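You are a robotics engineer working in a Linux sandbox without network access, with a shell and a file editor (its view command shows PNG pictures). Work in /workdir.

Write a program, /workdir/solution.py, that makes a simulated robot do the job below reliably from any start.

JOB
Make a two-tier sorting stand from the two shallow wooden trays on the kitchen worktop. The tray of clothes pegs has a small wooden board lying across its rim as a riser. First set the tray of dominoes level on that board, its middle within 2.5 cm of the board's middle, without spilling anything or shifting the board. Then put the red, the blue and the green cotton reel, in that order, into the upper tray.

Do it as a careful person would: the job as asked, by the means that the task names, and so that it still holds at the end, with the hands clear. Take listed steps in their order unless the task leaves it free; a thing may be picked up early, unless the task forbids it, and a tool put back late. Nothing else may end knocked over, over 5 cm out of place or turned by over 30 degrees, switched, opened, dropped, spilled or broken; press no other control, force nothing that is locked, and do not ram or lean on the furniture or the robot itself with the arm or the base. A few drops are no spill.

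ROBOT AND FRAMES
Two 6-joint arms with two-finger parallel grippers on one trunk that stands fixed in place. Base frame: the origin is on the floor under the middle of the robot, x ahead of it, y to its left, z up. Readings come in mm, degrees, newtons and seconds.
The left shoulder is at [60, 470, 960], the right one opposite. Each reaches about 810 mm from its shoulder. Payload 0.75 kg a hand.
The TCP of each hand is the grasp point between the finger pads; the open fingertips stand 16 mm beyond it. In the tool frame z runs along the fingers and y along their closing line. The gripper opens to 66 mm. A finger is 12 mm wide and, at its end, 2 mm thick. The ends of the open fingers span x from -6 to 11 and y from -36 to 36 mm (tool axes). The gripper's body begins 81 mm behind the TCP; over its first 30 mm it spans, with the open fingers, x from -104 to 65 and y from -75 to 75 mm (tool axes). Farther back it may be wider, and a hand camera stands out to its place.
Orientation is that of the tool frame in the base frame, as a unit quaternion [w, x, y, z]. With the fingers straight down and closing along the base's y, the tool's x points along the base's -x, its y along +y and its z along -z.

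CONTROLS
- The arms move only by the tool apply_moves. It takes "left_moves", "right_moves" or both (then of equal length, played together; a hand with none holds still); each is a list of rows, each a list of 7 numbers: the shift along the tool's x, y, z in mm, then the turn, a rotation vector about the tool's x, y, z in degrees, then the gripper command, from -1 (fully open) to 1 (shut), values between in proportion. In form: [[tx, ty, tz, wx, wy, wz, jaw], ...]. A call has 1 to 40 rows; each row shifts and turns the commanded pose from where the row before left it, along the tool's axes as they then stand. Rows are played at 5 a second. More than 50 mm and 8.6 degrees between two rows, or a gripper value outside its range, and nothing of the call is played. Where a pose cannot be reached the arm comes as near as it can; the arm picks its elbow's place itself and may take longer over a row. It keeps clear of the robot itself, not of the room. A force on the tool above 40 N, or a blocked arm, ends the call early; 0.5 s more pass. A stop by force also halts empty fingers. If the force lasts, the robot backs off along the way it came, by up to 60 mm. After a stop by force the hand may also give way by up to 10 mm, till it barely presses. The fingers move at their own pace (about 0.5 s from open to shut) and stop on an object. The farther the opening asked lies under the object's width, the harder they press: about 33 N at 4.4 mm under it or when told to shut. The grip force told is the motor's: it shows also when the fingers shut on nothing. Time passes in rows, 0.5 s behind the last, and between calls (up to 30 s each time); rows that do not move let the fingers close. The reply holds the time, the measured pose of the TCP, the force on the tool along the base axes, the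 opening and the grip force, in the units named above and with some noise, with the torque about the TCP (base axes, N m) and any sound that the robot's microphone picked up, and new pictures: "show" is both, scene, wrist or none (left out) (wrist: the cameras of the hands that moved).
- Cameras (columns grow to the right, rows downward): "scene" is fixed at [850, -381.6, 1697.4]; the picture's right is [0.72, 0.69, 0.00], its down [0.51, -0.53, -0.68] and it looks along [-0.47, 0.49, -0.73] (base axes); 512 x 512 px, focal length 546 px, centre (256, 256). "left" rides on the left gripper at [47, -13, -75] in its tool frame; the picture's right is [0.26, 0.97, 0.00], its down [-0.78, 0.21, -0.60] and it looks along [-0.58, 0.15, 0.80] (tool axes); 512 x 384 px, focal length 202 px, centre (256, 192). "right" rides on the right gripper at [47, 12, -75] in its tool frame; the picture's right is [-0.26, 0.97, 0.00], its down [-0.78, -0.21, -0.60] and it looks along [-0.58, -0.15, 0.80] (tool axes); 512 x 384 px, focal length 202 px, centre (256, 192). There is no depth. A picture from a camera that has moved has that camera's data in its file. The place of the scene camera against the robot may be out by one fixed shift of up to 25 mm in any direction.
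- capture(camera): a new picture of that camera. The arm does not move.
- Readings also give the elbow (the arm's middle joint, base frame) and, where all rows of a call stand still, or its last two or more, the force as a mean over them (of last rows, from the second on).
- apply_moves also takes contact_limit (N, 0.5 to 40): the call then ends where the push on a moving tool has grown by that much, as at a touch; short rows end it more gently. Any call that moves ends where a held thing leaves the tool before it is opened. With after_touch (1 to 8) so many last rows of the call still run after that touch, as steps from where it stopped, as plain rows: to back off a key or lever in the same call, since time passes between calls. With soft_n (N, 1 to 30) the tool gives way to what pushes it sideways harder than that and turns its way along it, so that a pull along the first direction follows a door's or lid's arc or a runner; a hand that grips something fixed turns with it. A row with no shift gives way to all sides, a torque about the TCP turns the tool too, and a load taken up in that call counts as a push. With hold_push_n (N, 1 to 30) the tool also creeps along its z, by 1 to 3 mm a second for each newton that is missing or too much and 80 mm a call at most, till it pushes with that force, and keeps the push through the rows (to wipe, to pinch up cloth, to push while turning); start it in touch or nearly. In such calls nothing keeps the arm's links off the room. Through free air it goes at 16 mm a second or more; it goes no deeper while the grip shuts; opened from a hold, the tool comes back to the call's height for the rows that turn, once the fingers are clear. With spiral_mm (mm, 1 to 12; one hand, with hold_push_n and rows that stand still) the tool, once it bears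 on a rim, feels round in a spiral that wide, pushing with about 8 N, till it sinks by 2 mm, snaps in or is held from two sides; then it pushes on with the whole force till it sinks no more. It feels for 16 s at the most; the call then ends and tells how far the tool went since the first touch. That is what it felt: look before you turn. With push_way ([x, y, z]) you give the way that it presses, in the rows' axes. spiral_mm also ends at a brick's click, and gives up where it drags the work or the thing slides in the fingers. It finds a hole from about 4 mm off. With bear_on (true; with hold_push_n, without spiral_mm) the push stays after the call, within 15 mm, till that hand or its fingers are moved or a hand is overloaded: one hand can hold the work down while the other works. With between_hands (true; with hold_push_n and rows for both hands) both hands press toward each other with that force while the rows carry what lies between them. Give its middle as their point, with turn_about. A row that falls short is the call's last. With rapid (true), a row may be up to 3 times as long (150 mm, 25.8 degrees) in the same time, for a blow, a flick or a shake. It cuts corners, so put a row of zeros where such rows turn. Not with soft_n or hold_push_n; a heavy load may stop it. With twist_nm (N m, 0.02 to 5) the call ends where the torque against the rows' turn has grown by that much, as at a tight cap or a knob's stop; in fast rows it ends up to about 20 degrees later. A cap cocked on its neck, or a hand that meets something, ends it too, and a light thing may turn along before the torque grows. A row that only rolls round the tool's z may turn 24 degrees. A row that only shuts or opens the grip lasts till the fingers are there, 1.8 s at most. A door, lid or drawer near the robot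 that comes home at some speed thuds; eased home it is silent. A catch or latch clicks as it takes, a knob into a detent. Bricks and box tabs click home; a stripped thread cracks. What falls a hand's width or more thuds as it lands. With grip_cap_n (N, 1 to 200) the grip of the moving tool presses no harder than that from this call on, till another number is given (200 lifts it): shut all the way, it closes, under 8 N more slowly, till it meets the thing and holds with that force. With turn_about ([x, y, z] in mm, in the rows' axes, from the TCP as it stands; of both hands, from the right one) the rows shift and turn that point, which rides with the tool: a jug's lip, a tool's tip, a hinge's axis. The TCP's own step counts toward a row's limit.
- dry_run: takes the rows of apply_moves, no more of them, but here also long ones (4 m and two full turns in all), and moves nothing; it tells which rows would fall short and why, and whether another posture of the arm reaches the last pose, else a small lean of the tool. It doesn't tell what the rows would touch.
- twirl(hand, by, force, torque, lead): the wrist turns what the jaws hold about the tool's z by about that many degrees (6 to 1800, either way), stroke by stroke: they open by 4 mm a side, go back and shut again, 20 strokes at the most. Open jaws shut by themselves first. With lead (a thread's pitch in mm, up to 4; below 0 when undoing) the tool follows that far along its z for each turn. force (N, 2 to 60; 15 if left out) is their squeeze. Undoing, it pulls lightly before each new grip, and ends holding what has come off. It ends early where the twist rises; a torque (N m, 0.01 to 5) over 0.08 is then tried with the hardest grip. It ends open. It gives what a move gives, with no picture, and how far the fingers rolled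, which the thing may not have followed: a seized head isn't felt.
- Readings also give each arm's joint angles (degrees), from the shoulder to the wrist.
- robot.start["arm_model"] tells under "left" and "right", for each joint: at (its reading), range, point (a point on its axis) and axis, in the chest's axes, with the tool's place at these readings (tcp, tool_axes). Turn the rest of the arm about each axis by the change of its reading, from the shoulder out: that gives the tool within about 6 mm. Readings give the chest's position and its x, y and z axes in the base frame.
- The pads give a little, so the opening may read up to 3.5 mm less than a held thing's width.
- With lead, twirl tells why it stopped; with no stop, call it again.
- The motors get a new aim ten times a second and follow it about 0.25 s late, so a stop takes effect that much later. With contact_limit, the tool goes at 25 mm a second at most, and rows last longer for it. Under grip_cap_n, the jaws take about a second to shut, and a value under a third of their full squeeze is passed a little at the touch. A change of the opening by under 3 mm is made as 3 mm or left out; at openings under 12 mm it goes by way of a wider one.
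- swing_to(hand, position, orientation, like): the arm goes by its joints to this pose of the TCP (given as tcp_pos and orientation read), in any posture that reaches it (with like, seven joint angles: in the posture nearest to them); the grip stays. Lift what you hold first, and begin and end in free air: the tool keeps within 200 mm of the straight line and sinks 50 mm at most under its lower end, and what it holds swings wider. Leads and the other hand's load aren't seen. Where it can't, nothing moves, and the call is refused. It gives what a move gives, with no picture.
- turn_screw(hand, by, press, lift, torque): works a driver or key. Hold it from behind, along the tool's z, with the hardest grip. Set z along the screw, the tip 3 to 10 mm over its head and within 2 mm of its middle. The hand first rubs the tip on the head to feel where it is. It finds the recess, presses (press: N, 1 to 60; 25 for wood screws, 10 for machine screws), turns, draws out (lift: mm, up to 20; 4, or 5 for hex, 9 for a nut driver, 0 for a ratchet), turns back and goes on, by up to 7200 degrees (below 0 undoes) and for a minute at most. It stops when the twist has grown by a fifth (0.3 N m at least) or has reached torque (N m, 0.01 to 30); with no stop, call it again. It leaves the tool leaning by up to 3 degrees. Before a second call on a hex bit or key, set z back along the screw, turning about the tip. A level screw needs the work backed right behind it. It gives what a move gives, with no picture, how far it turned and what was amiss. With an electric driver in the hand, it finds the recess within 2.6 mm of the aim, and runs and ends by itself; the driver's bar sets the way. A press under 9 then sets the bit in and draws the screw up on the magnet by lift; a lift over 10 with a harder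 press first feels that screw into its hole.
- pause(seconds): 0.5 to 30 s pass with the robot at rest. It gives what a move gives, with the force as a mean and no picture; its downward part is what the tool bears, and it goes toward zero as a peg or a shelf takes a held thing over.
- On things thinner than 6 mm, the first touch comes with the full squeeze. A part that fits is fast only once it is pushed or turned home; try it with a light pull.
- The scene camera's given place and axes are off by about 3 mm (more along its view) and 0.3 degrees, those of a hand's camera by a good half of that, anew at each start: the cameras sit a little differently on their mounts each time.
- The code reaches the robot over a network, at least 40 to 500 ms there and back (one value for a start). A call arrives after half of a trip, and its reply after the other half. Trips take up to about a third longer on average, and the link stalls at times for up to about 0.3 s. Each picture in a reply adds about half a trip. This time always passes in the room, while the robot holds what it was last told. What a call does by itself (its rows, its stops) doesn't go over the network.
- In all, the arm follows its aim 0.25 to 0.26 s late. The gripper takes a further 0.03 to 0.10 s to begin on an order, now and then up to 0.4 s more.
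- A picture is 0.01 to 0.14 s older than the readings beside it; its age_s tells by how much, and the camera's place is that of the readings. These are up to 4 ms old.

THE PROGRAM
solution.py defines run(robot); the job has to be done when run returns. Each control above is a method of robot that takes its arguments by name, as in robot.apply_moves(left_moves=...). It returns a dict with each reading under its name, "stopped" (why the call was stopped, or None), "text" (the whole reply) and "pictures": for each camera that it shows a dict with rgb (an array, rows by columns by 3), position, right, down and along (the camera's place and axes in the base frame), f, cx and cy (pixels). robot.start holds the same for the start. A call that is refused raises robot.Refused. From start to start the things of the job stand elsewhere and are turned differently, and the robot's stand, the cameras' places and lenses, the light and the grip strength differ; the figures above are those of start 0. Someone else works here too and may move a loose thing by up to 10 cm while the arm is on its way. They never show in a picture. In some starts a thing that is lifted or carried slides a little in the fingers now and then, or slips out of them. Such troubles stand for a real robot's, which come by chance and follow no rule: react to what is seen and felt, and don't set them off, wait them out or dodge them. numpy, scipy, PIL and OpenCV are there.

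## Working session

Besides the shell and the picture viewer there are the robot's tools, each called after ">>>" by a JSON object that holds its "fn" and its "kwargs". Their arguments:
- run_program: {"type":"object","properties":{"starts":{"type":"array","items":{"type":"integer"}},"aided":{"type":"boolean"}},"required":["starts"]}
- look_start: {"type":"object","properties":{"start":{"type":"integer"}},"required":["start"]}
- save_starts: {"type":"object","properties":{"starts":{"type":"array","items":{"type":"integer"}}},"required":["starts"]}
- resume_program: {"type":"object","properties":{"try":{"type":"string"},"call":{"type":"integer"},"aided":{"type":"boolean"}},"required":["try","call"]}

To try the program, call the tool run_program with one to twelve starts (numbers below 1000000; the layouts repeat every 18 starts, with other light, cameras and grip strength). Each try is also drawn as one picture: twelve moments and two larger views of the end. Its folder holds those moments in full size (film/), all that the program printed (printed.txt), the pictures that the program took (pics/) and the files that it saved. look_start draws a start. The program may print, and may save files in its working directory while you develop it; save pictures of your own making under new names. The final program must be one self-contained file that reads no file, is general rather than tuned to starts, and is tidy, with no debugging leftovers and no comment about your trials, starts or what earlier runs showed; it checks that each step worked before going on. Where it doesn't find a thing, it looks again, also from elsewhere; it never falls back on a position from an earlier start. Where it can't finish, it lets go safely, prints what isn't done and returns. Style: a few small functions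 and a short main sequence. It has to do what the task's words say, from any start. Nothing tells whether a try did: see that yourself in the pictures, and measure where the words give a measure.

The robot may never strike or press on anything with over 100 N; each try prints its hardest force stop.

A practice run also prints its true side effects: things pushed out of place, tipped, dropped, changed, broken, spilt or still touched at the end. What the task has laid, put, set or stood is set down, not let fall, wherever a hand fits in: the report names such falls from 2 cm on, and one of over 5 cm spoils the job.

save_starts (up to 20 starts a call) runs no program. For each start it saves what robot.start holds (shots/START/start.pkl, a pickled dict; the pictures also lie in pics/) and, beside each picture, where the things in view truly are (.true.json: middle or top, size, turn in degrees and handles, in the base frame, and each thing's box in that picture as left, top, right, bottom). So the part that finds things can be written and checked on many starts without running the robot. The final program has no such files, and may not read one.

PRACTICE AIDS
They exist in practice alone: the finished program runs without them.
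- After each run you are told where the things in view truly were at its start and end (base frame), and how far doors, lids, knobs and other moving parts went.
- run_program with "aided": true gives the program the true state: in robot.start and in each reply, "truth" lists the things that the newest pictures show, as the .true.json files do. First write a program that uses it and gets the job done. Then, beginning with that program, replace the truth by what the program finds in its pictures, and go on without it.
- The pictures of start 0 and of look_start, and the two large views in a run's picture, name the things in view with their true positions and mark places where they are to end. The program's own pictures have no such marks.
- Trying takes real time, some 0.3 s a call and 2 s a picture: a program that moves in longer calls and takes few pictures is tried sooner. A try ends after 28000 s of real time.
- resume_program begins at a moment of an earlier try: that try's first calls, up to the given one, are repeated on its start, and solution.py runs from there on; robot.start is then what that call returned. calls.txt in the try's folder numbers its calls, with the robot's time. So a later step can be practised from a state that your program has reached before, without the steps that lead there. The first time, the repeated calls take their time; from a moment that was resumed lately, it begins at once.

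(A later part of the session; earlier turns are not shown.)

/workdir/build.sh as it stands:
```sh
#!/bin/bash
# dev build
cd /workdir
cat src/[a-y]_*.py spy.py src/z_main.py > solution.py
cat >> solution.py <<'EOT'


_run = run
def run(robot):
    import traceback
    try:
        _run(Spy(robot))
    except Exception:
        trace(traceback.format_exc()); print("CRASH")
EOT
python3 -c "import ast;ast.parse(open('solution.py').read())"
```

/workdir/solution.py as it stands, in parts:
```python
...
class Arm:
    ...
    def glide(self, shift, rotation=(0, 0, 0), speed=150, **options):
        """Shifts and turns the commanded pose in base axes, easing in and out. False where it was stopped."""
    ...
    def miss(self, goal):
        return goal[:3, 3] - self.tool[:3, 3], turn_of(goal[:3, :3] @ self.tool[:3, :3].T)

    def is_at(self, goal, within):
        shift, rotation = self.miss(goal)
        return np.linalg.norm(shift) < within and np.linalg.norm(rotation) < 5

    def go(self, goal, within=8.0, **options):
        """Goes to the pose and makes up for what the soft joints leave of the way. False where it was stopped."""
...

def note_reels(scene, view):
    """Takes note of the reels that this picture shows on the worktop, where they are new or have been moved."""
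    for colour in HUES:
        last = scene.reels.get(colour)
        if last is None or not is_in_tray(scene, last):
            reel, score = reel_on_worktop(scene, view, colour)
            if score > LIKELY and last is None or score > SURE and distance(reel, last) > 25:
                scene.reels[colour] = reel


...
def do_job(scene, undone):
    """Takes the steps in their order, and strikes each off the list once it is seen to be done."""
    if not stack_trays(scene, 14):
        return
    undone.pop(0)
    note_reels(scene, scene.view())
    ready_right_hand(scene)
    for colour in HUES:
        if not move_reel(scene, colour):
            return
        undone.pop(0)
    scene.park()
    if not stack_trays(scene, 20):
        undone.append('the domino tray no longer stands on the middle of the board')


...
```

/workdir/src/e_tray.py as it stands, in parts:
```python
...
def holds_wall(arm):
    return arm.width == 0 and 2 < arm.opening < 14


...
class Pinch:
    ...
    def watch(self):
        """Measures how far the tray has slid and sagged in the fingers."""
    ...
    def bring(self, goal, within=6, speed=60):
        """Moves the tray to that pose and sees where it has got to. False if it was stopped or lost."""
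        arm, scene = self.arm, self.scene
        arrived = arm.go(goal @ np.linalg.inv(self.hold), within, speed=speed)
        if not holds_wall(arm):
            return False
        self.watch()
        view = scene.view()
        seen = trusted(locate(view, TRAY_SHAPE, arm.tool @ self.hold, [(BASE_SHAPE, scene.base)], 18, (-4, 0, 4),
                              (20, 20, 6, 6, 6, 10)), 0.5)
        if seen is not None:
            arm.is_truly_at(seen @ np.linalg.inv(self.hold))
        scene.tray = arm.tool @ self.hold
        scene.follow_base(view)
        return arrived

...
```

>>> {"fn": "run_program", "kwargs": {"starts": [108,109,110,111,112,113,114,115], "aided": true}}

```text
start 108: the program ran to its end; ended at 195 s after 128 calls; force stops 0; side effects: none; picture: runs/014_start108/film.png
truly, at the start (base frame, mm): domino box middle [542.0, 239.0, 935.0], turned -90.0 degrees; bare bread board middle [520.0, 20.0, 973.0], turned -90.0 degrees; cotton reel middle [558.0, -225.0, 924.0], turned -59.0 degrees; cotton reel middle [467.0, -213.0, 924.0], turned 51.0 degrees; cotton reel middle [623.0, -176.0, 924.0], turned -45.0 degrees; clothes peg middle [414.0, -23.0, 916.0], turned -86.0 degrees; clothes peg middle [440.0, -25.0, 916.0], turned -86.0 degrees; clothes peg middle [469.0, -25.0, 916.0], turned -94.0 degrees; clothes peg middle [414.0, 62.0, 916.0], turned -95.0 degrees; clothes peg middle [442.0, 62.0, 916.0], turned -85.0 degrees; clothes peg middle [500.0, -22.0, 916.0], turned -93.0 degrees; peg box middle [520.0, 20.0, 935.0], turned -90.0 degrees; 0-4 domino middle [451.0, 184.0, 914.0], turned -90.0 degrees; clothes peg middle [612.0, -21.0, 916.0], turned -88.0 degrees
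truly, at the end (base frame, mm): domino box middle [518.0, 21.0, 1011.0], turned -91.0 degrees; bare bread board middle [520.0, 20.0, 973.0], turned -90.0 degrees; cotton reel middle [535.0, 5.0, 1013.0], turned -36.0 degrees; cotton reel middle [469.0, -9.0, 1013.0], turned 107.0 degrees; cotton reel middle [484.0, 33.0, 1013.0], turned -3.0 degrees
truly, parts that move: kitchen scale tare button slides from 0 (shut) to 2 (open) mm: -0 at the start, -0 to -0 on the way, -0 at the end
Done.

start 109: the program ran to its end; ended at 197 s after 123 calls; force stops 0; side effects: none; picture: runs/014_start109/film.png
truly, at the start (base frame, mm): domino box middle [410.0, 255.0, 935.0], turned -90.0 degrees; bare bread board middle [370.0, 20.0, 973.0], turned -90.0 degrees; cotton reel middle [458.0, -181.0, 924.0], turned 116.0 degrees; cotton reel middle [359.0, -334.0, 924.0], turned 151.0 degrees; cotton reel middle [328.0, -262.0, 924.0], turned -168.0 degrees; clothes peg middle [264.0, 62.0, 916.0], turned -95.0 degrees; clothes peg middle [292.0, 62.0, 916.0], turned -85.0 degrees; clothes peg middle [319.0, 63.0, 916.0], turned -96.0 degrees; 0-4 domino middle [319.0, 200.0, 914.0], turned -90.0 degrees; clothes peg middle [264.0, -23.0, 916.0], turned -86.0 degrees; clothes peg middle [290.0, -25.0, 916.0], turned -86.0 degrees; clothes peg middle [319.0, -25.0, 916.0], turned -94.0 degrees; peg box middle [370.0, 20.0, 935.0], turned -90.0 degrees; 1-4 domino middle [353.0, 199.0, 914.0], turned -90.0 degrees; 2-5 domino middle [389.0, 198.0, 914.0], turned -90.0 degrees; 0-2 domino middle [319.0, 256.0, 914.0], turned -90.0 degrees
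truly, at the end (base frame, mm): domino box middle [369.0, 19.0, 1011.0], turned -92.0 degrees; bare bread board middle [370.0, 20.0, 973.0], turned -90.0 degrees; cotton reel middle [349.0, 25.0, 1013.0], turned 134.0 degrees; cotton reel middle [382.0, -21.0, 1013.0], turned -165.0 degrees; cotton reel middle [312.0, -20.0, 1013.0], turned -125.0 degrees; water jug middle [586.0, 454.0, 985.0], turned -10.0 degrees; batter jug middle [578.0, 722.0, 965.0], turned 20.0 degrees; mug middle [571.0, -373.0, 948.0], turned -170.0 degrees; enamel bowl middle [635.0, -610.0, 945.0], turned 180.0 degrees
truly, parts that move: kitchen scale tare button slides from 0 (shut) to 2 (open) mm: -0 at the start, -0 to -0 on the way, -0 at the end; Cumin drawer slides from 0 (shut) to 101 (open) mm: 0 at the start, 0 to 0 on the way, 0 at the end; Pepper drawer slides from 0 (shut) to 101 (open) mm: 0 at the start, 0 to 0 on the way, 0 at the end
Done.

start 110: the program ran to its end; ended at 154 s after 111 calls; force stops 0; side effects: none; picture: runs/014_start110/film.png
truly, at the start (base frame, mm): domino box middle [351.0, 332.0, 935.0], turned -90.0 degrees; bare bread board middle [370.0, -30.0, 973.0], turned -90.0 degrees; cotton reel middle [354.0, -253.0, 924.0], turned 77.0 degrees; cotton reel middle [436.0, -293.0, 924.0], turned 167.0 degrees; cotton reel middle [365.0, -175.0, 924.0], turned -49.0 degrees; clothes peg middle [264.0, -73.0, 916.0], turned -86.0 degrees; clothes peg middle [290.0, -75.0, 916.0], turned -86.0 degrees; clothes peg middle [292.0, 12.0, 916.0], turned -85.0 degrees; clothes peg middle [264.0, 12.0, 916.0], turned -95.0 degrees; clothes peg middle [319.0, -75.0, 916.0], turned -94.0 degrees; clothes peg middle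 [319.0, 13.0, 916.0], turned -96.0 degrees; peg box middle [370.0, -30.0, 935.0], turned -90.0 degrees; clothes peg middle [434.0, 13.0, 916.0], turned -92.0 degrees; clothes peg middle [430.0, -72.0, 916.0], turned -94.0 degrees; clothes peg middle [462.0, 12.0, 916.0], turned -85.0 degrees; 1-4 domino middle [294.0, 276.0, 914.0], turned -90.0 degrees
truly, at the end (base frame, mm): domino box middle [371.0, -34.0, 1011.0], turned -91.0 degrees; bare bread board middle [370.0, -30.0, 973.0], turned -90.0 degrees; cotton reel middle [389.0, 20.0, 1013.0], turned 96.0 degrees; cotton reel middle [414.0, -35.0, 1013.0], turned -168.0 degrees; cotton reel middle [346.0, -30.0, 1013.0], turned -66.0 degrees; batter jug middle [578.0, 672.0, 965.0], turned 20.0 degrees; mug middle [571.0, -424.0, 948.0], turned -170.0 degrees; water jug middle [587.0, 404.0, 985.0], turned -10.0 degrees; enamel bowl middle [635.0, -660.0, 945.0], turned 180.0 degrees
truly, parts that move: kitchen scale tare button slides from 0 (shut) to 2 (open) mm: -0 at the start, -0 to -0 on the way, -0 at the end
Done.

start 111: the program ran to its end; ended at 148 s after 113 calls; force stops 0; side effects: none; picture: runs/014_start111/film.png
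truly, at the start (base frame, mm): domino box middle [356.0, 290.0, 935.0], turned -90.0 degrees; bare bread board middle [370.0, -30.0, 973.0], turned -90.0 degrees; cotton reel middle [421.0, -305.0, 924.0], turned 73.0 degrees; cotton reel middle [408.0, -217.0, 924.0], turned 57.0 degrees; cotton reel middle [340.0, -236.0, 924.0], turned 65.0 degrees; clothes peg middle [264.0, 12.0, 916.0], turned -95.0 degrees; clothes peg middle [292.0, 12.0, 916.0], turned -85.0 degrees; clothes peg middle [319.0, 13.0, 916.0], turned -96.0 degrees; clothes peg middle [319.0, -75.0, 916.0], turned -94.0 degrees; clothes peg middle [290.0, -75.0, 916.0], turned -86.0 degrees; clothes peg middle [264.0, -73.0, 916.0], turned -86.0 degrees; peg box middle [370.0, -30.0, 935.0], turned -90.0 degrees; clothes peg middle [403.0, -70.0, 916.0], turned -93.0 degrees; clothes peg middle [403.0, 15.0, 916.0], turned -92.0 degrees; 0-4 domino middle [265.0, 235.0, 914.0], turned -90.0 degrees; 1-4 domino middle [299.0, 234.0, 914.0], turned -90.0 degrees
truly, at the end (base frame, mm): domino box middle [370.0, -32.0, 1011.0], turned -90.0 degrees; bare bread board middle [370.0, -30.0, 973.0], turned -90.0 degrees; cotton reel middle [385.0, 21.0, 1013.0], turned 117.0 degrees; cotton reel middle [416.0, -40.0, 1013.0], turned 74.0 degrees; cotton reel middle [347.0, -27.0, 1013.0], turned 82.0 degrees; batter jug middle [578.0, 672.0, 965.0], turned 20.0 degrees; mug middle [571.0, -423.0, 948.0], turned -170.0 degrees; water jug middle [586.0, 404.0, 985.0], turned -10.0 degrees; enamel bowl middle [635.0, -660.0, 945.0], turned 180.0 degrees
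truly, parts that move: kitchen scale tare button slides from 0 (shut) to 2 (open) mm: -0 at the start, -0 to -0 on the way, -0 at the end
Done.

start 112: the program ran to its end; ended at 151 s after 109 calls; force stops 0; side effects: none; picture: runs/014_start112/film.png
truly, at the start (base frame, mm): domino box middle [359.0, 340.0, 935.0], turned -90.0 degrees; bare bread board middle [370.0, -30.0, 973.0], turned -90.0 degrees; cotton reel middle [501.0, -182.0, 924.0], turned -32.0 degrees; cotton reel middle [328.0, -357.0, 924.0], turned 62.0 degrees; cotton reel middle [336.0, -197.0, 924.0], turned -93.0 degrees; clothes peg middle [264.0, -73.0, 916.0], turned -86.0 degrees; clothes peg middle [290.0, -75.0, 916.0], turned -86.0 degrees; clothes peg middle [264.0, 12.0, 916.0], turned -95.0 degrees; clothes peg middle [292.0, 12.0, 916.0], turned -85.0 degrees; clothes peg middle [319.0, 13.0, 916.0], turned -96.0 degrees; clothes peg middle [319.0, -75.0, 916.0], turned -94.0 degrees; peg box middle [370.0, -30.0, 935.0], turned -90.0 degrees; clothes peg middle [434.0, 13.0, 916.0], turned -92.0 degrees; 0-4 domino middle [268.0, 285.0, 914.0], turned -90.0 degrees; clothes peg middle [430.0, -71.0, 916.0], turned -94.0 degrees; 1-4 domino middle [302.0, 284.0, 914.0], turned -90.0 degrees
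truly, at the end (base frame, mm): domino box middle [368.0, -31.0, 1011.0], turned -91.0 degrees; bare bread board middle [370.0, -30.0, 973.0], turned -90.0 degrees; cotton reel middle [387.0, 24.0, 1013.0], turned -36.0 degrees; cotton reel middle [416.0, -35.0, 1013.0], turned 91.0 degrees; cotton reel middle [349.0, -21.0, 1013.0], turned -80.0 degrees; batter jug middle [578.0, 672.0, 965.0], turned 20.0 degrees; mug middle [571.0, -423.0, 948.0], turned -170.0 degrees; water jug middle [586.0, 404.0, 985.0], turned -10.0 degrees; enamel bowl middle [635.0, -660.0, 945.0], turned 180.0 degrees
truly, parts that move: kitchen scale tare button slides from 0 (shut) to 2 (open) mm: -0 at the start, -0 to -0 on the way, -0 at the end
Done.

start 113: the program ran to its end; ended at 193 s after 112 calls; force stops 1, the hardest at 40 N; side effects: domino1 tipped; domino4 tipped; domino10 tipped; picture: runs/014_start113/film.png
truly, at the start (base frame, mm): domino box middle [336.0, 312.0, 935.0], turned -90.0 degrees; bare bread board middle [370.0, -80.0, 973.0], turned -90.0 degrees; cotton reel middle [388.0, -351.0, 924.0], turned -166.0 degrees; cotton reel middle [462.0, -220.0, 924.0], turned -25.0 degrees; cotton reel middle [400.0, -268.0, 924.0], turned -72.0 degrees; clothes peg middle [290.0, -125.0, 916.0], turned -86.0 degrees; clothes peg middle [264.0, -123.0, 916.0], turned -86.0 degrees; 1-6 domino middle [315.0, 368.0, 914.0], turned -90.0 degrees; 0-6 domino middle [281.0, 368.0, 914.0], turned -90.0 degrees; 3-3 domino middle [351.0, 367.0, 914.0], turned -90.0 degrees; 0-0 domino middle [245.0, 367.0, 914.0], turned -90.0 degrees; peg box middle [370.0, -80.0, 935.0], turned -90.0 degrees; 4-6 domino middle [387.0, 368.0,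 914.0], turned -90.0 degrees; clothes peg middle [430.0, -121.0, 916.0], turned -94.0 degrees; clothes peg middle [292.0, -38.0, 916.0], turned -85.0 degrees; clothes peg middle [264.0, -38.0, 916.0], turned -95.0 degrees
truly, at the end (base frame, mm): domino box middle [346.0, -60.0, 1011.0], turned -84.0 degrees; bare bread board middle [370.0, -81.0, 973.0], turned -90.0 degrees; cotton reel middle [388.0, -351.0, 924.0], turned -166.0 degrees; cotton reel middle [462.0, -220.0, 924.0], turned -25.0 degrees; cotton reel middle [400.0, -268.0, 924.0], turned -72.0 degrees; batter jug middle [578.0, 622.0, 965.0], turned 20.0 degrees; mug middle [571.0, -473.0, 948.0], turned -170.0 degrees; egg middle [549.0, 788.0, 936.0], turned -180.0 degrees; teaspoon middle [560.0, -350.0, 909.0], turned -170.0 degrees; water jug middle [586.0, 354.0, 985.0], turned -10.0 degrees
Not done: the domino tray is not on the board; the red reel is not in the upper tray; the blue reel is not in the upper tray; the green reel is not in the upper tray

start 114: the program ran to its end; ended at 155 s after 114 calls; force stops 0; side effects: none; picture: runs/014_start114/film.png
truly, at the start (base frame, mm): domino box middle [358.0, 264.0, 935.0], turned -90.0 degrees; bare bread board middle [370.0, 20.0, 973.0], turned -90.0 degrees; cotton reel middle [453.0, -271.0, 924.0], turned -175.0 degrees; cotton reel middle [491.0, -119.0, 924.0], turned -29.0 degrees; cotton reel middle [260.0, -185.0, 924.0], turned -29.0 degrees; clothes peg middle [264.0, 62.0, 916.0], turned -95.0 degrees; clothes peg middle [292.0, 62.0, 916.0], turned -85.0 degrees; clothes peg middle [319.0, 63.0, 916.0], turned -96.0 degrees; 0-4 domino middle [267.0, 209.0, 914.0], turned -90.0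 degrees; 1-4 domino middle [301.0, 208.0, 914.0], turned -90.0 degrees; clothes peg middle [264.0, -23.0, 916.0], turned -86.0 degrees; clothes peg middle [290.0, -25.0, 916.0], turned -86.0 degrees; 2-5 domino middle [337.0, 207.0, 914.0], turned -90.0 degrees; clothes peg middle [319.0, -25.0, 916.0], turned -94.0 degrees; peg box middle [370.0, 20.0, 935.0], turned -90.0 degrees; 4-4 domino middle [373.0, 208.0, 914.0], turned -90.0 degrees
truly, at the end (base frame, mm): domino box middle [372.0, 23.0, 1011.0], turned -90.0 degrees; bare bread board middle [370.0, 20.0, 973.0], turned -90.0 degrees; cotton reel middle [353.0, 26.0, 1013.0], turned -146.0 degrees; cotton reel middle [385.0, -25.0, 1013.0], turned -3.0 degrees; cotton reel middle [391.0, 65.0, 1013.0], turned -24.0 degrees; water jug middle [587.0, 454.0, 985.0], turned -10.0 degrees; batter jug middle [578.0, 722.0, 965.0], turned 20.0 degrees; enamel bowl middle [635.0, -610.0, 945.0], turned 180.0 degrees; mug middle [571.0, -374.0, 948.0], turned -170.0 degrees
truly, parts that move: kitchen scale tare button slides from 0 (shut) to 2 (open) mm: -0 at the start, -0 to -0 on the way, -0 at the end
Done.

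start 115: the program ran to its end; ended at 178 s after 121 calls; force stops 0; side effects: none; picture: runs/014_start115/film.png
truly, at the start (base frame, mm): domino box middle [349.0, 184.0, 935.0], turned -90.0 degrees; bare bread board middle [370.0, -30.0, 973.0], turned -90.0 degrees; cotton reel middle [409.0, -175.0, 924.0], turned 168.0 degrees; cotton reel middle [332.0, -273.0, 924.0], turned 76.0 degrees; cotton reel middle [463.0, -193.0, 924.0], turned 107.0 degrees; clothes peg middle [264.0, -73.0, 916.0], turned -86.0 degrees; 1-4 domino middle [292.0, 128.0, 914.0], turned -90.0 degrees; clothes peg middle [290.0, -75.0, 916.0], turned -86.0 degrees; 0-4 domino middle [258.0, 129.0, 914.0], turned -90.0 degrees; clothes peg middle [292.0, 12.0, 916.0], turned -85.0 degrees; clothes peg middle [264.0, 12.0, 916.0], turned -95.0 degrees; 2-5 domino middle [328.0, 127.0, 914.0], turned -90.0 degrees; clothes peg middle [319.0, 13.0, 916.0], turned -96.0 degrees; clothes peg middle [319.0, -75.0, 916.0], turned -94.0 degrees; 4-4 domino middle [364.0, 128.0, 914.0], turned -90.0 degrees; 1-2 domino middle [294.0, 184.0, 914.0], turned -90.0 degrees
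truly, at the end (base frame, mm): domino box middle [367.0, -32.0, 1011.0], turned -92.0 degrees; bare bread board middle [370.0, -30.0, 973.0], turned -90.0 degrees; cotton reel middle [417.0, 18.0, 1013.0], turned 178.0 degrees; cotton reel middle [352.0, 24.0, 1013.0], turned 95.0 degrees; cotton reel middle [412.0, -37.0, 1013.0], turned 105.0 degrees; batter jug middle [578.0, 672.0, 965.0], turned 20.0 degrees; mug middle [571.0, -423.0, 948.0], turned -170.0 degrees; water jug middle [586.0, 404.0, 985.0], turned -10.0 degrees; enamel bowl middle [635.0, -660.0, 945.0], turned 180.0 degrees
truly, parts that move: kitchen scale tare button slides from 0 (shut) to 2 (open) mm: -0 at the start, -0 to -0 on the way, -0 at the end
Done.
```

```bash
cd /workdir; python3 rep.py 014; grep -E "^( #[0-9]+ [0-9]+s l|watch|align|placed|slide|>>|Trace|follow|      TEXT [^s])" runs/014_start113/trace.txt | cut -c1-170 | head -70
```

```text
108 L0 off [-2  1] board [0 0] nudged [0 0] maxtilt 4 release 0,6,0 depth 30/30/30 corr>0.97 slide 0,1,2 plans 3 Done. 
109 L1 off [-1 -1] board [0 0] nudged [0 0] maxtilt 3 release 1,0,0 depth 29/29/29 corr>0.98 slide 2,3,1 plans 4 Done. 
110 L2 off [ 1 -4] board [0 0] nudged [0 0] maxtilt 3 release 0,2,1 depth 30/29/30 corr>0.97 slide 1,-2,-2 plans 3 Done. 
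111 L3 off [ 0 -2] board [0 0] nudged [0 0] maxtilt 3 release 0,0,0 depth 29/29/29 corr>0.99 slide -2,0,-2 plans 3 Done. 
112 L4 off [-2 -1] board [0 0] nudged [0 0] maxtilt 3 release 0,1,2 depth 31/31/31 corr>0.98 slide -0,-2,0 plans 3 Done. 
113 L5 off [-24  21] board [ 0 -1] nudged None maxtilt 5 release  depth 29/20/29/29/29/29 corr>0.95 slide  plans 0 Not done: the domino tray is not on the board; the red reel is not in the upper tray; the blue reel is not in the upper tray; the green reel is not in the upper tray ['#23 (left hand): the held thing left the tool; th', '#47 (left hand): the held thing left the tool; th', '#88 (left hand): the force on the tool passed its']
114 L6 off [2 3] board [0 0] nudged [1 0] maxtilt 2 release 0,0,0 depth 30/28/26 corr>0.93 slide 0,2,2 plans 3 Done. 
115 L7 off [-3 -2] board [0 0] nudged [0 0] maxtilt 2 release 0,6,0 depth 31/24/23 corr>0.96 slide -0,-1,-0 plans 3 Done. 
 #1 2s l [ 266  566 1165] z [ -1   0 -57] F [9 4 5] op 66.0 0  TRAY [336 312 935] yaw 0 tilt 0
placed 394.44302398232367
 #4 17s l [ 217  363 1137] z [ 10   0 -56] F [-1  3  3] op 48.0 0  TRAY [336 312 935] yaw 0 tilt 0
follow base [379.8 -70.2 907.7] tray [345.6 322.7 905.5] [-0.   0.1  0.1]
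align left 0.97 251 1 offset [12.6 14.   1.5] skew [-1.2  1.4  2.4]
 #7 20s l [ 303  402 1113] z [ 25  -1 -52] F [ 7 -5  8] op 48.0 0  TRAY [336 312 935] yaw 0 tilt 0
 #8 22s l [ 298  406 1008] z [ 26  -1 -51] F [ 6 -3  5] op 48.0 0  TRAY [336 312 935] yaw 0 tilt 0
follow base [379.8 -70.2 907.8] tray [345.6 322.6 905.5] [-0.1  0.1  0.1]
 #10 26s l [324 406 954] z [ 27  -1 -51] F [-1 -2  8] op 48.0 0  TRAY [336 312 935] yaw 0 tilt 0
follow base [379.7 -70.2 907.8] tray [345.5 322.6 905.5] [-0.1  0.1  0.1]
 #12 29s l [324 407 953] z [ 26  -1 -51] F [-1 -2  5] op 12.9 0  TRAY [336 312 935] yaw 0 tilt 0
 #13 30s l [324 406 946] z [ 26  -1 -51] F [-3  3  4] op 12.9 0  TRAY [336 312 935] yaw 0 tilt 0
 #14 31s l [326 404 939] z [ 26  -1 -51] F [-1  1  8] op 12.9 0  TRAY [336 312 935] yaw 0 tilt 0
 #15 33s l [325 404 935] z [ 26  -1 -51] F [-2 -1  8] op 12.9 0  TRAY [336 312 935] yaw 0 tilt 0
 #16 34s l [325 405 935] z [ 26  -1 -51] F [-2  2  6] op 6.6 25  TRAY [336 311 935] yaw 0 tilt 0
follow base [379.7 -70.2 907.8] tray [345.5 322.1 905.5] [-0.1  0.2  0.1]
 #19 38s l [320 407 939] z [ 24  -7 -52] F [  6  -3 -16] op 7.8 25  TRAY [331 310 940] yaw 1 tilt 1
 #20 40s l [325 405 953] z [ 26  -8 -51] F [  4   0 -14] op 7.8 25  TRAY [337 309 956] yaw 1 tilt 3
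watch 0.99 [-0.5 -0.3  0.1  6.2 -1.5  1.7] depth 29
follow base [379.7 -70.2 907.8] tray [347.5 319.  927.1] [-2.3 -1.5  1.7]
 #23 45s l [ 332  405 1056] z [ 26  -7 -51] F [-1  2  0] op 0.0 20 STOP stopped in row 8 (left hand): the held thing left the tool; the comman TRAY [341 328 935] yaw 3 ti
 #24 47s l [ 332  405 1056] z [ 26  -8 -51] F [ 2 -1  3] op 30.0 0  TRAY [341 328 935] yaw 3 tilt 0
 #25 49s l [ 309  413 1133] z [ 25  -7 -51] F [ 3  0 -7] op 30.0 0  TRAY [341 328 935] yaw 3 tilt 0
 #26 51s l [ 260  564 1167] z [  0   0 -57] F [ -7  -4 -11] op 30.0 0  TRAY [341 328 935] yaw 3 tilt 0
follow base [379.7 -70.3 907.8] tray [363.1 315.9 927.1] [-2.3 -1.5  1.9]
placed 386.48086425565475
 #28 54s l [ 228  346 1154] z [ 11   0 -56] F [-2  4 -2] op 48.0 0  TRAY [341 328 935] yaw 3 tilt 0
follow base [379.6 -70.2 907.7] tray [363.1 316.1 927. ] [-2.2 -1.5  1.9]
align left 0.98 267 4 offset [18.7  3.9 18.3] skew [ 1.2 -0.3  2.9]
 #31 58s l [ 310  405 1115] z [ 23   2 -52] F [ 8 -4  8] op 48.0 0  TRAY [341 328 935] yaw 3 tilt 0
 #32 60s l [ 307  408 1011] z [ 24   2 -52] F [ 4 -3  6] op 48.0 0  TRAY [341 328 935] yaw 3 tilt 0
follow base [379.6 -70.2 907.7] tray [362.6 316.1 926.9] [-2.2 -1.5  2. ]
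 #34 65s l [332 408 958] z [ 25   2 -52] F [-1 -1  7] op 48.0 0  TRAY [341 328 935] yaw 3 tilt 0
follow base [379.6 -70.2 907.7] tray [363.4 316.2 926.9] [-2.2 -1.5  1.8]
 #36 68s l [332 409 956] z [ 24   2 -52] F [-4  1  4] op 12.9 0  TRAY [342 319 935] yaw 3 tilt 0
 #37 69s l [333 409 951] z [ 24   2 -52] F [-2  4  4] op 13.2 1  TRAY [342 319 935] yaw 3 tilt 0
 #38 70s l [334 408 944] z [ 24   2 -52] F [0 4 9] op 13.5 1  TRAY [342 319 935] yaw 3 tilt 0
 #39 72s l [334 408 939] z [ 24   2 -52] F [0 1 9] op 13.5 2  TRAY [342 318 935] yaw 3 tilt 0
 #40 73s l [334 408 939] z [ 24   2 -52] F [-2  4  8] op 6.9 25  TRAY [342 315 935] yaw 2 tilt 0
follow base [379.6 -70.2 907.7] tray [363.2 303.9 926.7] [-2.1 -1.4  1.9]
 #43 77s l [329 406 946] z [ 21  -3 -53] F [  4  -3 -16] op 7.5 26  TRAY [337 311 939] yaw 3 tilt 2
 #44 79s l [334 408 962] z [ 23  -3 -52] F [  6  -4 -17] op 7.8 25  TRAY [345 312 954] yaw 5 tilt 3
watch 0.95 [ 0.6 -0.2 -5.4  5.3 -2.6  2.2] depth 20
follow base [379.5 -70.2 907.7] tray [363.5 304.1 945.3] [ 0.3 -1.4  5.5]
 #47 84s l [ 346  406 1044] z [ 23  -6 -52] F [1 2 1] op 0.0 17 STOP stopped in row 7 (left hand): the held thing left the tool; the comman TRAY [353 324 935] yaw 4 tilt 
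 #48 86s l [ 346  406 1044] z [ 23  -6 -52] F [ 1 -1  3] op 30.0 0  TRAY [353 324 935] yaw 4 tilt 0
 #49 88s l [ 325  409 1122] z [ 22  -6 -53] F [ 4  0 -8] op 30.0 0  TRAY [353 324 935] yaw 4 tilt 0
 #50 90s l [ 260  564 1167] z [  0   0 -57] F [ -8  -4 -11] op 30.0 0  TRAY [353 324 935] yaw 4 tilt 0
follow base [379.6 -70.2 907.6] tray [380.2 303.9 945.3] [ 0.3 -1.4  3.8]
placed 374.1804584453394
 #52 93s l [ 244  345 1150] z [ 10  -2 -56] F [-2  2  2] op 48.0 0  TRAY [353 324 935] yaw 4 tilt 0
follow base [379.5 -70.2 907.6] tray [380.2 304.1 945.3] [ 0.4 -1.4  3.9]
align left 0.99 267 2 offset [ 23.9 -16.4  37.9] skew [-1.2 -0.2  3. ]
 #55 97s l [ 320  411 1112] z [ 23   1 -52] F [ 9 -4  8] op 48.0 0  TRAY [353 324 935] yaw 4 tilt 0
 #56 99s l [ 316  415 1012] z [ 24   0 -52] F [ 8 -3  5] op 48.0 0  TRAY [353 324 935] yaw 4 tilt 0
follow base [379.5 -70.2 907.6] tray [380.2 304.2 945.3] [ 0.4 -1.4  3.9]
 #58 104s l [340 416 958] z [ 25   0 -51] F [-1 -2  7] op 48.0 0  TRAY [353 324 935] yaw 4 tilt 0
 #59 105s l [340 417 951] z [ 24   1 -52] F [-9  1 -4] op 48.0 0  TRAY [353 324 935] yaw 4 tilt 0
 #60 106s l [342 417 955] z [ 24   1 -52] F [-9  3 -4] op 48.0 0  TRAY [353 324 935] yaw 4 tilt 0
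follow base [379.5 -70.2 907.6] tray [380.1 304.2 945.2] [ 0.4 -1.3  3.9]
 #62 109s l [342 416 955] z [ 24   1 -52] F [-8  1 -4] op 12.9 0  TRAY [353 324 935] yaw 4 tilt 0
 #63 110s l [344 416 952] z [ 24   0 -52] F [-1 -1  7] op 12.9 0  TRAY [353 324 935] yaw 4 tilt 0
 #64 112s l [342 417 942] z [ 24   0 -52] F [-1  1  7] op 12.9 0  TRAY [353 324 935] yaw 4 tilt 0
 #65 113s l [341 416 938] z [ 24   1 -52] F [-1  1  8] op 12.9 0  TRAY [353 324 935] yaw 4 tilt 0
 #66 115s l [341 416 938] z [ 24   1 -52] F [-7  4  5] op 6.6 25  TRAY [353 323 935] yaw 4 tilt 0
follow base [379.5 -70.2 907.6] tray [380.1 303.1 945.2] [ 0.5 -1.3  3.8]
 #69 120s l [336 418 940] z [ 21  -6 -53] F [  4  -2 -18] op 7.8 25  TRAY [348 321 939] yaw 5 tilt 1
 #70 121s l [342 417 956] z [ 23  -7 -52] F [  5  -1 -17] op 7.8 25  TRAY [356 321 957] yaw 6 tilt 3
watch 0.99 [ 1.3 -0.1 -0.6  5.5 -2.3  1. ] depth 29
follow base [379.5 -70.2 907.6] tray [381.2 303.7 967.2] [-0.2 -1.7  5.7]
```

View /workdir/runs/014_start113/film.png

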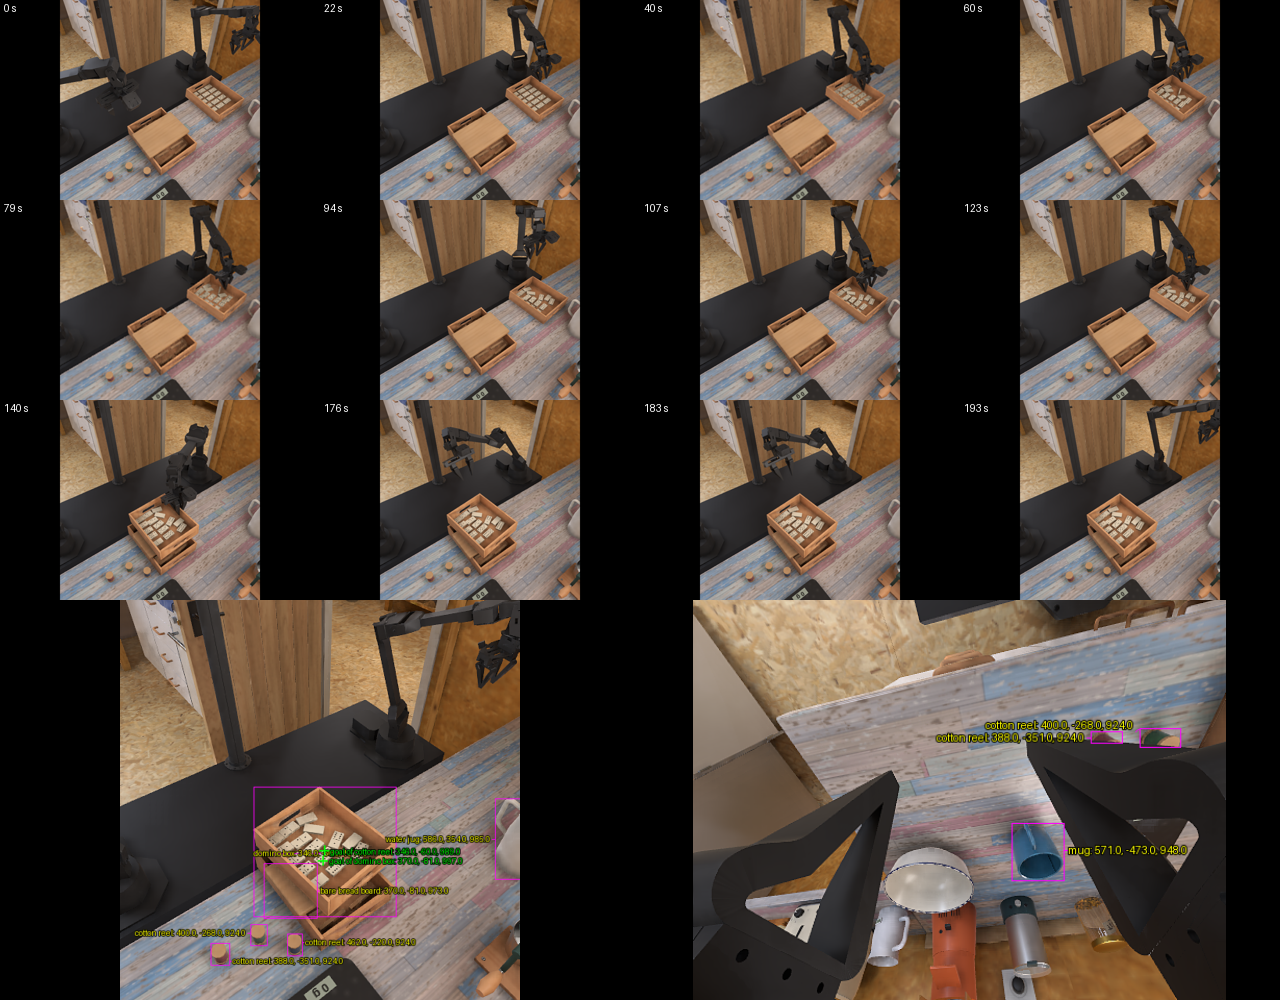

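```bash
cd /workdir; for s in 114 115; do grep -E "^( #[0-9]+ [0-9]+s l|watch)" runs/014_start$s/trace.txt | cut -c1-120 | sed -n '9,22p'; done; python3 - <<'EOT'
s=open('src/e_tray.py').read()
s=s.replace('''        arrived = arm.go(goal @ np.linalg.inv(self.hold), within, speed=speed)
        if not holds_wall(arm):
            return False
        self.watch()
''','''        arrived = False
        for _ in range(12):
            shift, rotation = arm.miss(goal @ np.linalg.inv(self.hold))
            share = 1 / np.ceil(np.linalg.norm(shift / [100, 100, 20]))
            moved_freely = arm.glide(share * shift, share * rotation, speed)
            if not holds_wall(arm):
                return False
            self.watch()
            arrived = arm.is_at(goal @ np.linalg.inv(self.hold), within)
            if arrived or not moved_freely:
                break
''')
open('src/e_tray.py','w').write(s)
EOT
./build.sh; python3 - <<'EOT'
s=open('/workdir/solution.py').read()
s=s.replace("    undone.pop(0)\n    note_reels","    return\n    note_reels")
open('/workdir/solution.py','w').write(s)
EOT
```

```text
 #15 30s l [353 357 945] z [ 27   1 -51] F [-1 -3  8] op 12.9 0  TRAY [358 264 935] yaw 0 tilt 0
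 #16 31s l [353 358 937] z [ 27   1 -51] F [2 0 9] op 13.3 0  TRAY [358 264 935] yaw 0 tilt 0
 #17 32s l [354 358 933] z [ 27   1 -51] F [ 1 -2  8] op 12.9 0  TRAY [358 264 935] yaw 0 tilt 0
 #18 33s l [354 358 933] z [ 27   1 -51] F [-4  3  5] op 6.6 33  TRAY [359 267 935] yaw 0 tilt 0
 #21 36s l [350 360 939] z [ 25  -3 -51] F [  9  -6 -10] op 7.4 33  TRAY [359 266 938] yaw 3 tilt 1
 #22 37s l [352 361 948] z [ 26  -4 -51] F [  2  -2 -16] op 7.4 33  TRAY [361 266 951] yaw 3 tilt 1
watch 0.98 [ 0.2 -0.4 -0.5  5.3 -1.3  2.1] depth 30
 #25 40s l [ 359  360 1050] z [ 25  -6 -51] F [  3  -3 -16] op 7.4 33  TRAY [ 361  264 1054] yaw 0 tilt 1
watch 0.95 [ 1.8 -0.6 -2.   4.6 -1.   1.2] depth 28
 #28 46s l [ 369  115 1054] z [ 26  -5 -51] F [ -9  16 -13] op 7.4 34  TRAY [ 373   24 1053] yaw 0 tilt 1
watch 0.93 [ 4.1 -0.9 -4.1  3.6 -1.  -0.1] depth 26
 #31 49s l [ 367  112 1043] z [ 26  -6 -51] F [ 3 -4  2] op 7.4 33  TRAY [ 372   20 1045] yaw 0 tilt 1
 #32 50s l [ 363  114 1025] z [ 25  -6 -51] F [ 2 -5  1] op 7.4 33  TRAY [ 369   22 1026] yaw 0 tilt 0
 #33 51s l [ 364  112 1022] z [ 25  -6 -51] F [ 0 -2  2] op 7.4 33  TRAY [ 370   21 1024] yaw 0 tilt 0
 #15 32s l [342 284 948] z [ 26   1 -51] F [ 1 -2  5] op 13.3 1  TRAY [349 185 935] yaw 0 tilt 0
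 #16 33s l [342 284 944] z [ 26   1 -51] F [ 2 -2  8] op 12.9 0  TRAY [349 185 935] yaw 0 tilt 0
 #17 34s l [342 284 937] z [ 26   1 -51] F [ 1 -2  7] op 13.1 0  TRAY [349 185 935] yaw 0 tilt 0
 #18 36s l [341 283 932] z [ 25   1 -51] F [-1  0  4] op 12.9 0  TRAY [349 185 935] yaw 0 tilt 0
 #19 37s l [341 283 932] z [ 25   1 -51] F [-1  0  4] op 6.7 33  TRAY [349 188 935] yaw 0 tilt 0
 #21 38s l [342 294 932] z [ 25   1 -51] F [  8 -15   8] op 6.7 33  TRAY [351 198 935] yaw 0 tilt 0
 #22 39s l [341 301 932] z [ 25   1 -51] F [  8 -14   6] op 6.7 34  TRAY [350 205 935] yaw 1 tilt 0
 #24 42s l [338 308 939] z [ 24  -2 -52] F [ 12 -12  -5] op 7.4 32  TRAY [348 212 939] yaw 1 tilt 2
 #25 43s l [339 306 946] z [ 25  -4 -51] F [  6  -4 -11] op 7.4 33  TRAY [352 210 950] yaw 2 tilt 2
 #26 44s l [340 302 950] z [ 26  -5 -51] F [  2   1 -18] op 7.4 33  TRAY [352 205 955] yaw 2 tilt 2
watch 0.99 [ 0.2 -0.2 -0.3  5.2 -1.3  0.8] depth 31
 #29 48s l [ 344  297 1048] z [ 24  -5 -52] F [  1  -2 -16] op 7.8 33  TRAY [ 352  200 1045] yaw 0 tilt 0
 #30 49s l [ 341  300 1052] z [ 24  -5 -52] F [  3  -3 -14] op 7.8 33  TRAY [ 349  203 1049] yaw 0 tilt 0
watch 0.97 [ 0.6 -0.  -7.1  5.3 -1.2  1. ] depth 24
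```

>>> {"fn": "run_program", "kwargs": {"starts": [113,114,115], "aided": true}}

```text
start 113: the program ran to its end; ended at 100 s after 59 calls; force stops 0; side effects: none; picture: runs/015_start113/film.png
truly, at the start (base frame, mm): domino box middle [336.0, 312.0, 935.0], turned -90.0 degrees; bare bread board middle [370.0, -80.0, 973.0], turned -90.0 degrees; cotton reel middle [388.0, -351.0, 924.0], turned -166.0 degrees; cotton reel middle [462.0, -220.0, 924.0], turned -25.0 degrees; cotton reel middle [400.0, -268.0, 924.0], turned -72.0 degrees; clothes peg middle [290.0, -125.0, 916.0], turned -86.0 degrees; clothes peg middle [264.0, -123.0, 916.0], turned -86.0 degrees; 1-6 domino middle [315.0, 368.0, 914.0], turned -90.0 degrees; 0-6 domino middle [281.0, 368.0, 914.0], turned -90.0 degrees; 3-3 domino middle [351.0, 367.0, 914.0], turned -90.0 degrees; 0-0 domino middle [245.0, 367.0, 914.0], turned -90.0 degrees; peg box middle [370.0, -80.0, 935.0], turned -90.0 degrees; 4-6 domino middle [387.0, 368.0, 914.0], turned -90.0 degrees; clothes peg middle [430.0, -121.0, 916.0], turned -94.0 degrees; clothes peg middle [292.0, -38.0, 916.0], turned -85.0 degrees; clothes peg middle [264.0, -38.0, 916.0], turned -95.0 degrees
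truly, at the end (base frame, mm): domino box middle [370.0, -80.0, 1011.0], turned -91.0 degrees; bare bread board middle [370.0, -80.0, 973.0], turned -90.0 degrees; cotton reel middle [388.0, -351.0, 924.0], turned -166.0 degrees; cotton reel middle [462.0, -220.0, 924.0], turned -25.0 degrees; cotton reel middle [400.0, -268.0, 924.0], turned -72.0 degrees; batter jug middle [578.0, 622.0, 965.0], turned 20.0 degrees; mug middle [571.0, -473.0, 948.0], turned -170.0 degrees; water jug middle [586.0, 354.0, 985.0], turned -10.0 degrees
Not done: the domino tray is not on the board; the red reel is not in the upper tray; the blue reel is not in the upper tray; the green reel is not in the upper tray

start 114: the program ran to its end; ended at 74 s after 58 calls; force stops 0; side effects: none; picture: runs/015_start114/film.png
truly, at the start (base frame, mm): domino box middle [358.0, 264.0, 935.0], turned -90.0 degrees; bare bread board middle [370.0, 20.0, 973.0], turned -90.0 degrees; cotton reel middle [453.0, -271.0, 924.0], turned -175.0 degrees; cotton reel middle [491.0, -119.0, 924.0], turned -29.0 degrees; cotton reel middle [260.0, -185.0, 924.0], turned -29.0 degrees; clothes peg middle [264.0, 62.0, 916.0], turned -95.0 degrees; clothes peg middle [292.0, 62.0, 916.0], turned -85.0 degrees; clothes peg middle [319.0, 63.0, 916.0], turned -96.0 degrees; 0-4 domino middle [267.0, 209.0, 914.0], turned -90.0 degrees; 1-4 domino middle [301.0, 208.0, 914.0], turned -90.0 degrees; clothes peg middle [264.0, -23.0, 916.0], turned -86.0 degrees; clothes peg middle [290.0, -25.0, 916.0], turned -86.0 degrees; 2-5 domino middle [337.0, 207.0, 914.0], turned -90.0 degrees; clothes peg middle [319.0, -25.0, 916.0], turned -94.0 degrees; peg box middle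 [370.0, 20.0, 935.0], turned -90.0 degrees; 4-4 domino middle [373.0, 208.0, 914.0], turned -90.0 degrees
truly, at the end (base frame, mm): domino box middle [370.0, 22.0, 1011.0], turned -91.0 degrees; bare bread board middle [370.0, 20.0, 973.0], turned -90.0 degrees; cotton reel middle [453.0, -271.0, 924.0], turned -175.0 degrees; cotton reel middle [491.0, -119.0, 924.0], turned -29.0 degrees; cotton reel middle [260.0, -185.0, 924.0], turned -29.0 degrees; water jug middle [587.0, 454.0, 985.0], turned -10.0 degrees; batter jug middle [578.0, 722.0, 965.0], turned 20.0 degrees; enamel bowl middle [635.0, -610.0, 945.0], turned 180.0 degrees
Not done: the domino tray is not on the board; the red reel is not in the upper tray; the blue reel is not in the upper tray; the green reel is not in the upper tray

start 115: the program ran to its end; ended at 81 s after 58 calls; force stops 0; side effects: none; picture: runs/015_start115/film.png
truly, at the start (base frame, mm): domino box middle [349.0, 184.0, 935.0], turned -90.0 degrees; bare bread board middle [370.0, -30.0, 973.0], turned -90.0 degrees; cotton reel middle [409.0, -175.0, 924.0], turned 168.0 degrees; cotton reel middle [332.0, -273.0, 924.0], turned 76.0 degrees; cotton reel middle [463.0, -193.0, 924.0], turned 107.0 degrees; clothes peg middle [264.0, -73.0, 916.0], turned -86.0 degrees; 1-4 domino middle [292.0, 128.0, 914.0], turned -90.0 degrees; clothes peg middle [290.0, -75.0, 916.0], turned -86.0 degrees; 0-4 domino middle [258.0, 129.0, 914.0], turned -90.0 degrees; clothes peg middle [292.0, 12.0, 916.0], turned -85.0 degrees; clothes peg middle [264.0, 12.0, 916.0], turned -95.0 degrees; 2-5 domino middle [328.0, 127.0, 914.0], turned -90.0 degrees; clothes peg middle [319.0, 13.0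, 916.0], turned -96.0 degrees; clothes peg middle [319.0, -75.0, 916.0], turned -94.0 degrees; 4-4 domino middle [364.0, 128.0, 914.0], turned -90.0 degrees; 1-2 domino middle [294.0, 184.0, 914.0], turned -90.0 degrees
truly, at the end (base frame, mm): domino box middle [369.0, -31.0, 1011.0], turned -91.0 degrees; bare bread board middle [370.0, -30.0, 973.0], turned -90.0 degrees; cotton reel middle [409.0, -175.0, 924.0], turned 168.0 degrees; cotton reel middle [332.0, -273.0, 924.0], turned 76.0 degrees; cotton reel middle [463.0, -193.0, 924.0], turned 107.0 degrees; mug middle [571.0, -423.0, 948.0], turned -170.0 degrees; water jug middle [586.0, 404.0, 985.0], turned -10.0 degrees; enamel bowl middle [635.0, -660.0, 945.0], turned 180.0 degrees
Not done: the domino tray is not on the board; the red reel is not in the upper tray; the blue reel is not in the upper tray; the green reel is not in the upper tray
```

```bash
cd /workdir; for s in 113 114 115; do grep -E "^( #[0-9]+ [0-9]+s l|watch)" runs/015_start$s/trace.txt | awk '/^watch/{print prev, $0} {prev=$0}' | sed 's/ z \[[^]]*\]//; s/ F \[[^]]*\]//' | cut -c1-150; echo; done
```

```text
 #18 38s l [326 406 937] op 7.2 25  TRAY [335 310 935] yaw 0 tilt 0 watch 1.00 [-0.1 -0.2  0.1  3.3 -1.   0.8] depth 28
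 #20 41s l [322 405 949] op 7.8 25  TRAY [332 310 942] yaw 1 tilt 3 watch 0.99 [-0.3 -0.3 -0.1  6.1 -1.9  1.6] depth 28
 #22 44s l [326 404 956] op 7.8 25  TRAY [335 307 954] yaw 0 tilt 0 watch 1.00 [-0.4 -0.2 -0.1  6.2 -1.8  1.6] depth 28
 #25 47s l [328 404 973] op 7.8 26  TRAY [337 307 971] yaw 0 tilt 0 watch 0.99 [-0.3 -0.3 -0.2  6.1 -1.9  1.8] depth 27
 #27 50s l [328 405 990] op 7.8 25  TRAY [338 309 987] yaw 0 tilt 0 watch 0.99 [-0.2 -0.3 -0.3  6.1 -1.9  1.7] depth 27
 #29 52s l [ 329  405 1007] op 7.8 25  TRAY [ 339  309 1005] yaw 0 tilt 0 watch 0.99 [-0.4 -0.3 -0.1  6.1 -1.8  1.7] depth 28
 #31 55s l [ 330  406 1023] op 7.8 25  TRAY [ 338  309 1020] yaw 0 tilt 1 watch 0.99 [-0.5 -0.3  0.1  6.3 -1.8  1.8] depth 28
 #33 58s l [ 329  405 1041] op 7.8 25  TRAY [ 338  309 1038] yaw 0 tilt 1 watch 0.99 [-0.5 -0.2 -0.   6.2 -1.8  1.8] depth 28
 #35 60s l [ 328  406 1057] op 7.8 25  TRAY [ 337  310 1055] yaw 0 tilt 1 watch 0.99 [-0.5 -0.2  0.1  6.3 -1.8  1.7] depth 28
 #38 65s l [ 332  311 1062] op 7.8 25  TRAY [ 344  218 1058] yaw 0 tilt 3 watch 0.98 [-0.7 -0.2  0.3  6.3 -1.5  1.8] depth 28
 #40 69s l [ 345  210 1059] op 7.8 25  TRAY [ 357  118 1057] yaw 0 tilt 3 watch 0.99 [-1.  -0.2  0.6  6.5 -1.6  1.9] depth 28
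 #42 73s l [ 354  113 1057] op 7.8 25  TRAY [ 368   21 1055] yaw 1 tilt 3 watch 0.98 [-0.8 -0.2  0.5  6.4 -1.5  1.7] depth 28
 #44 77s l [ 361   13 1052] op 7.8 26  TRAY [ 375  -79 1050] yaw 1 tilt 2 watch 0.98 [-0.9 -0.2  0.4  6.5 -1.6  1.9] depth 28

 #21 36s l [351 360 940] op 7.4 33  TRAY [361 266 939] yaw 3 tilt 1 watch 0.99 [-0.2 -0.4 -0.   5.8 -1.6  2.6] depth 30
 #23 38s l [352 361 949] op 7.4 33  TRAY [357 266 951] yaw 0 tilt 0 watch 0.97 [ 0.4 -0.5 -0.9  5.4 -1.6  2.4] depth 29
 #26 40s l [353 361 965] op 7.4 33  TRAY [358 266 967] yaw 0 tilt 0 watch 0.97 [ 0.9 -0.5 -1.   5.3 -1.4  2. ] depth 29
 #28 42s l [354 360 981] op 7.4 33  TRAY [359 264 983] yaw 0 tilt 0 watch 0.96 [ 0.9 -0.5 -1.   5.4 -1.5  2. ] depth 29
 #30 43s l [356 359 998] op 7.4 33  TRAY [ 361  263 1001] yaw 1 tilt 0 watch 0.97 [ 0.9 -0.5 -1.2  5.3 -1.2  2.3] depth 29
 #32 45s l [ 355  360 1017] op 7.4 33  TRAY [ 359  264 1019] yaw 0 tilt 0 watch 0.96 [ 1.4 -0.6 -1.3  5.2 -1.3  1.8] depth 29
 #34 47s l [ 355  361 1034] op 7.4 33  TRAY [ 359  265 1037] yaw 0 tilt 0 watch 0.95 [ 1.4 -0.5 -1.4  5.1 -1.1  1.9] depth 29
 #36 49s l [ 354  360 1052] op 7.4 33  TRAY [ 357  264 1054] yaw 0 tilt 0 watch 0.94 [ 2.6 -0.8 -2.4  4.7 -0.9  1.2] depth 28
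 #39 52s l [ 355  280 1056] op 7.4 33  TRAY [ 358  185 1057] yaw 0 tilt 1 watch 0.94 [ 3.2 -0.8 -4.   3.8 -0.1  1.3] depth 26
 #41 54s l [ 365  198 1053] op 7.4 33  TRAY [ 370  106 1052] yaw 0 tilt 2 watch 0.92 [ 4.2 -1.1 -3.9  4.  -1.   0.3] depth 26
 #43 57s l [ 367  116 1049] op 7.4 33  TRAY [ 373   25 1048] yaw 1 tilt 2 watch 0.93 [ 4.  -1.  -3.6  4.2 -1.4  0.4] depth 27

 #20 37s l [340 303 939] op 7.4 33  TRAY [351 207 938] yaw 2 tilt 2 watch 0.98 [ 1.1 -0.2 -1.   4.4 -1.4  0.4] depth 29
 #22 39s l [339 299 948] op 7.4 33  TRAY [351 203 949] yaw 2 tilt 1 watch 0.99 [ 0.2 -0.3 -0.3  4.9 -1.5  1. ] depth 30
 #24 41s l [342 295 954] op 7.6 33  TRAY [351 198 956] yaw 1 tilt 1 watch 0.99 [ 0.3 -0.2 -0.6  4.7 -1.4  1.1] depth 29
 #27 44s l [343 292 972] op 7.6 32  TRAY [352 195 974] yaw 1 tilt 0 watch 0.99 [ 0.3 -0.2 -0.5  4.8 -1.4  1.1] depth 29
 #29 46s l [344 294 990] op 7.6 33  TRAY [352 197 993] yaw 1 tilt 0 watch 0.99 [ 0.3 -0.1 -0.3  4.9 -1.3  1.1] depth 30
 #31 48s l [ 345  294 1006] op 7.6 33  TRAY [ 353  197 1008] yaw 0 tilt 1 watch 0.98 [ 0.1 -0.1 -0.2  4.9 -1.2  1.2] depth 30
 #33 50s l [ 344  294 1021] op 7.6 33  TRAY [ 352  196 1024] yaw 0 tilt 1 watch 0.98 [ 0.9 -0.2 -0.8  4.6 -1.1  0.7] depth 29
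 #35 52s l [ 344  294 1036] op 7.6 33  TRAY [ 352  197 1037] yaw 0 tilt 0 watch 0.98 [ 0.2 -0.1 -0.2  4.9 -1.2  1.2] depth 30
 #37 54s l [ 342  295 1052] op 7.6 33  TRAY [ 348  197 1054] yaw -1 tilt 1 watch 0.97 [ 0.6 -0.1 -0.6  4.7 -1.2  0.8] depth 29
 #40 57s l [ 347  222 1060] op 7.6 33  TRAY [ 354  125 1064] yaw -1 tilt 2 watch 0.97 [ 1.  -0.2 -0.8  4.7 -1.3  0.6] depth 29
 #42 60s l [ 355  145 1054] op 7.8 33  TRAY [ 362   48 1053] yaw 0 tilt 1 watch 0.97 [-0.8  0.2 -2.   6.  -1.7  1.8] depth 28
 #44 63s l [ 367   66 1050] op 7.8 33  TRAY [ 373  -31 1051] yaw -1 tilt 1 watch 0.97 [-0.4  0.1 -2.4  5.8 -1.5  1.6] depth 28
```

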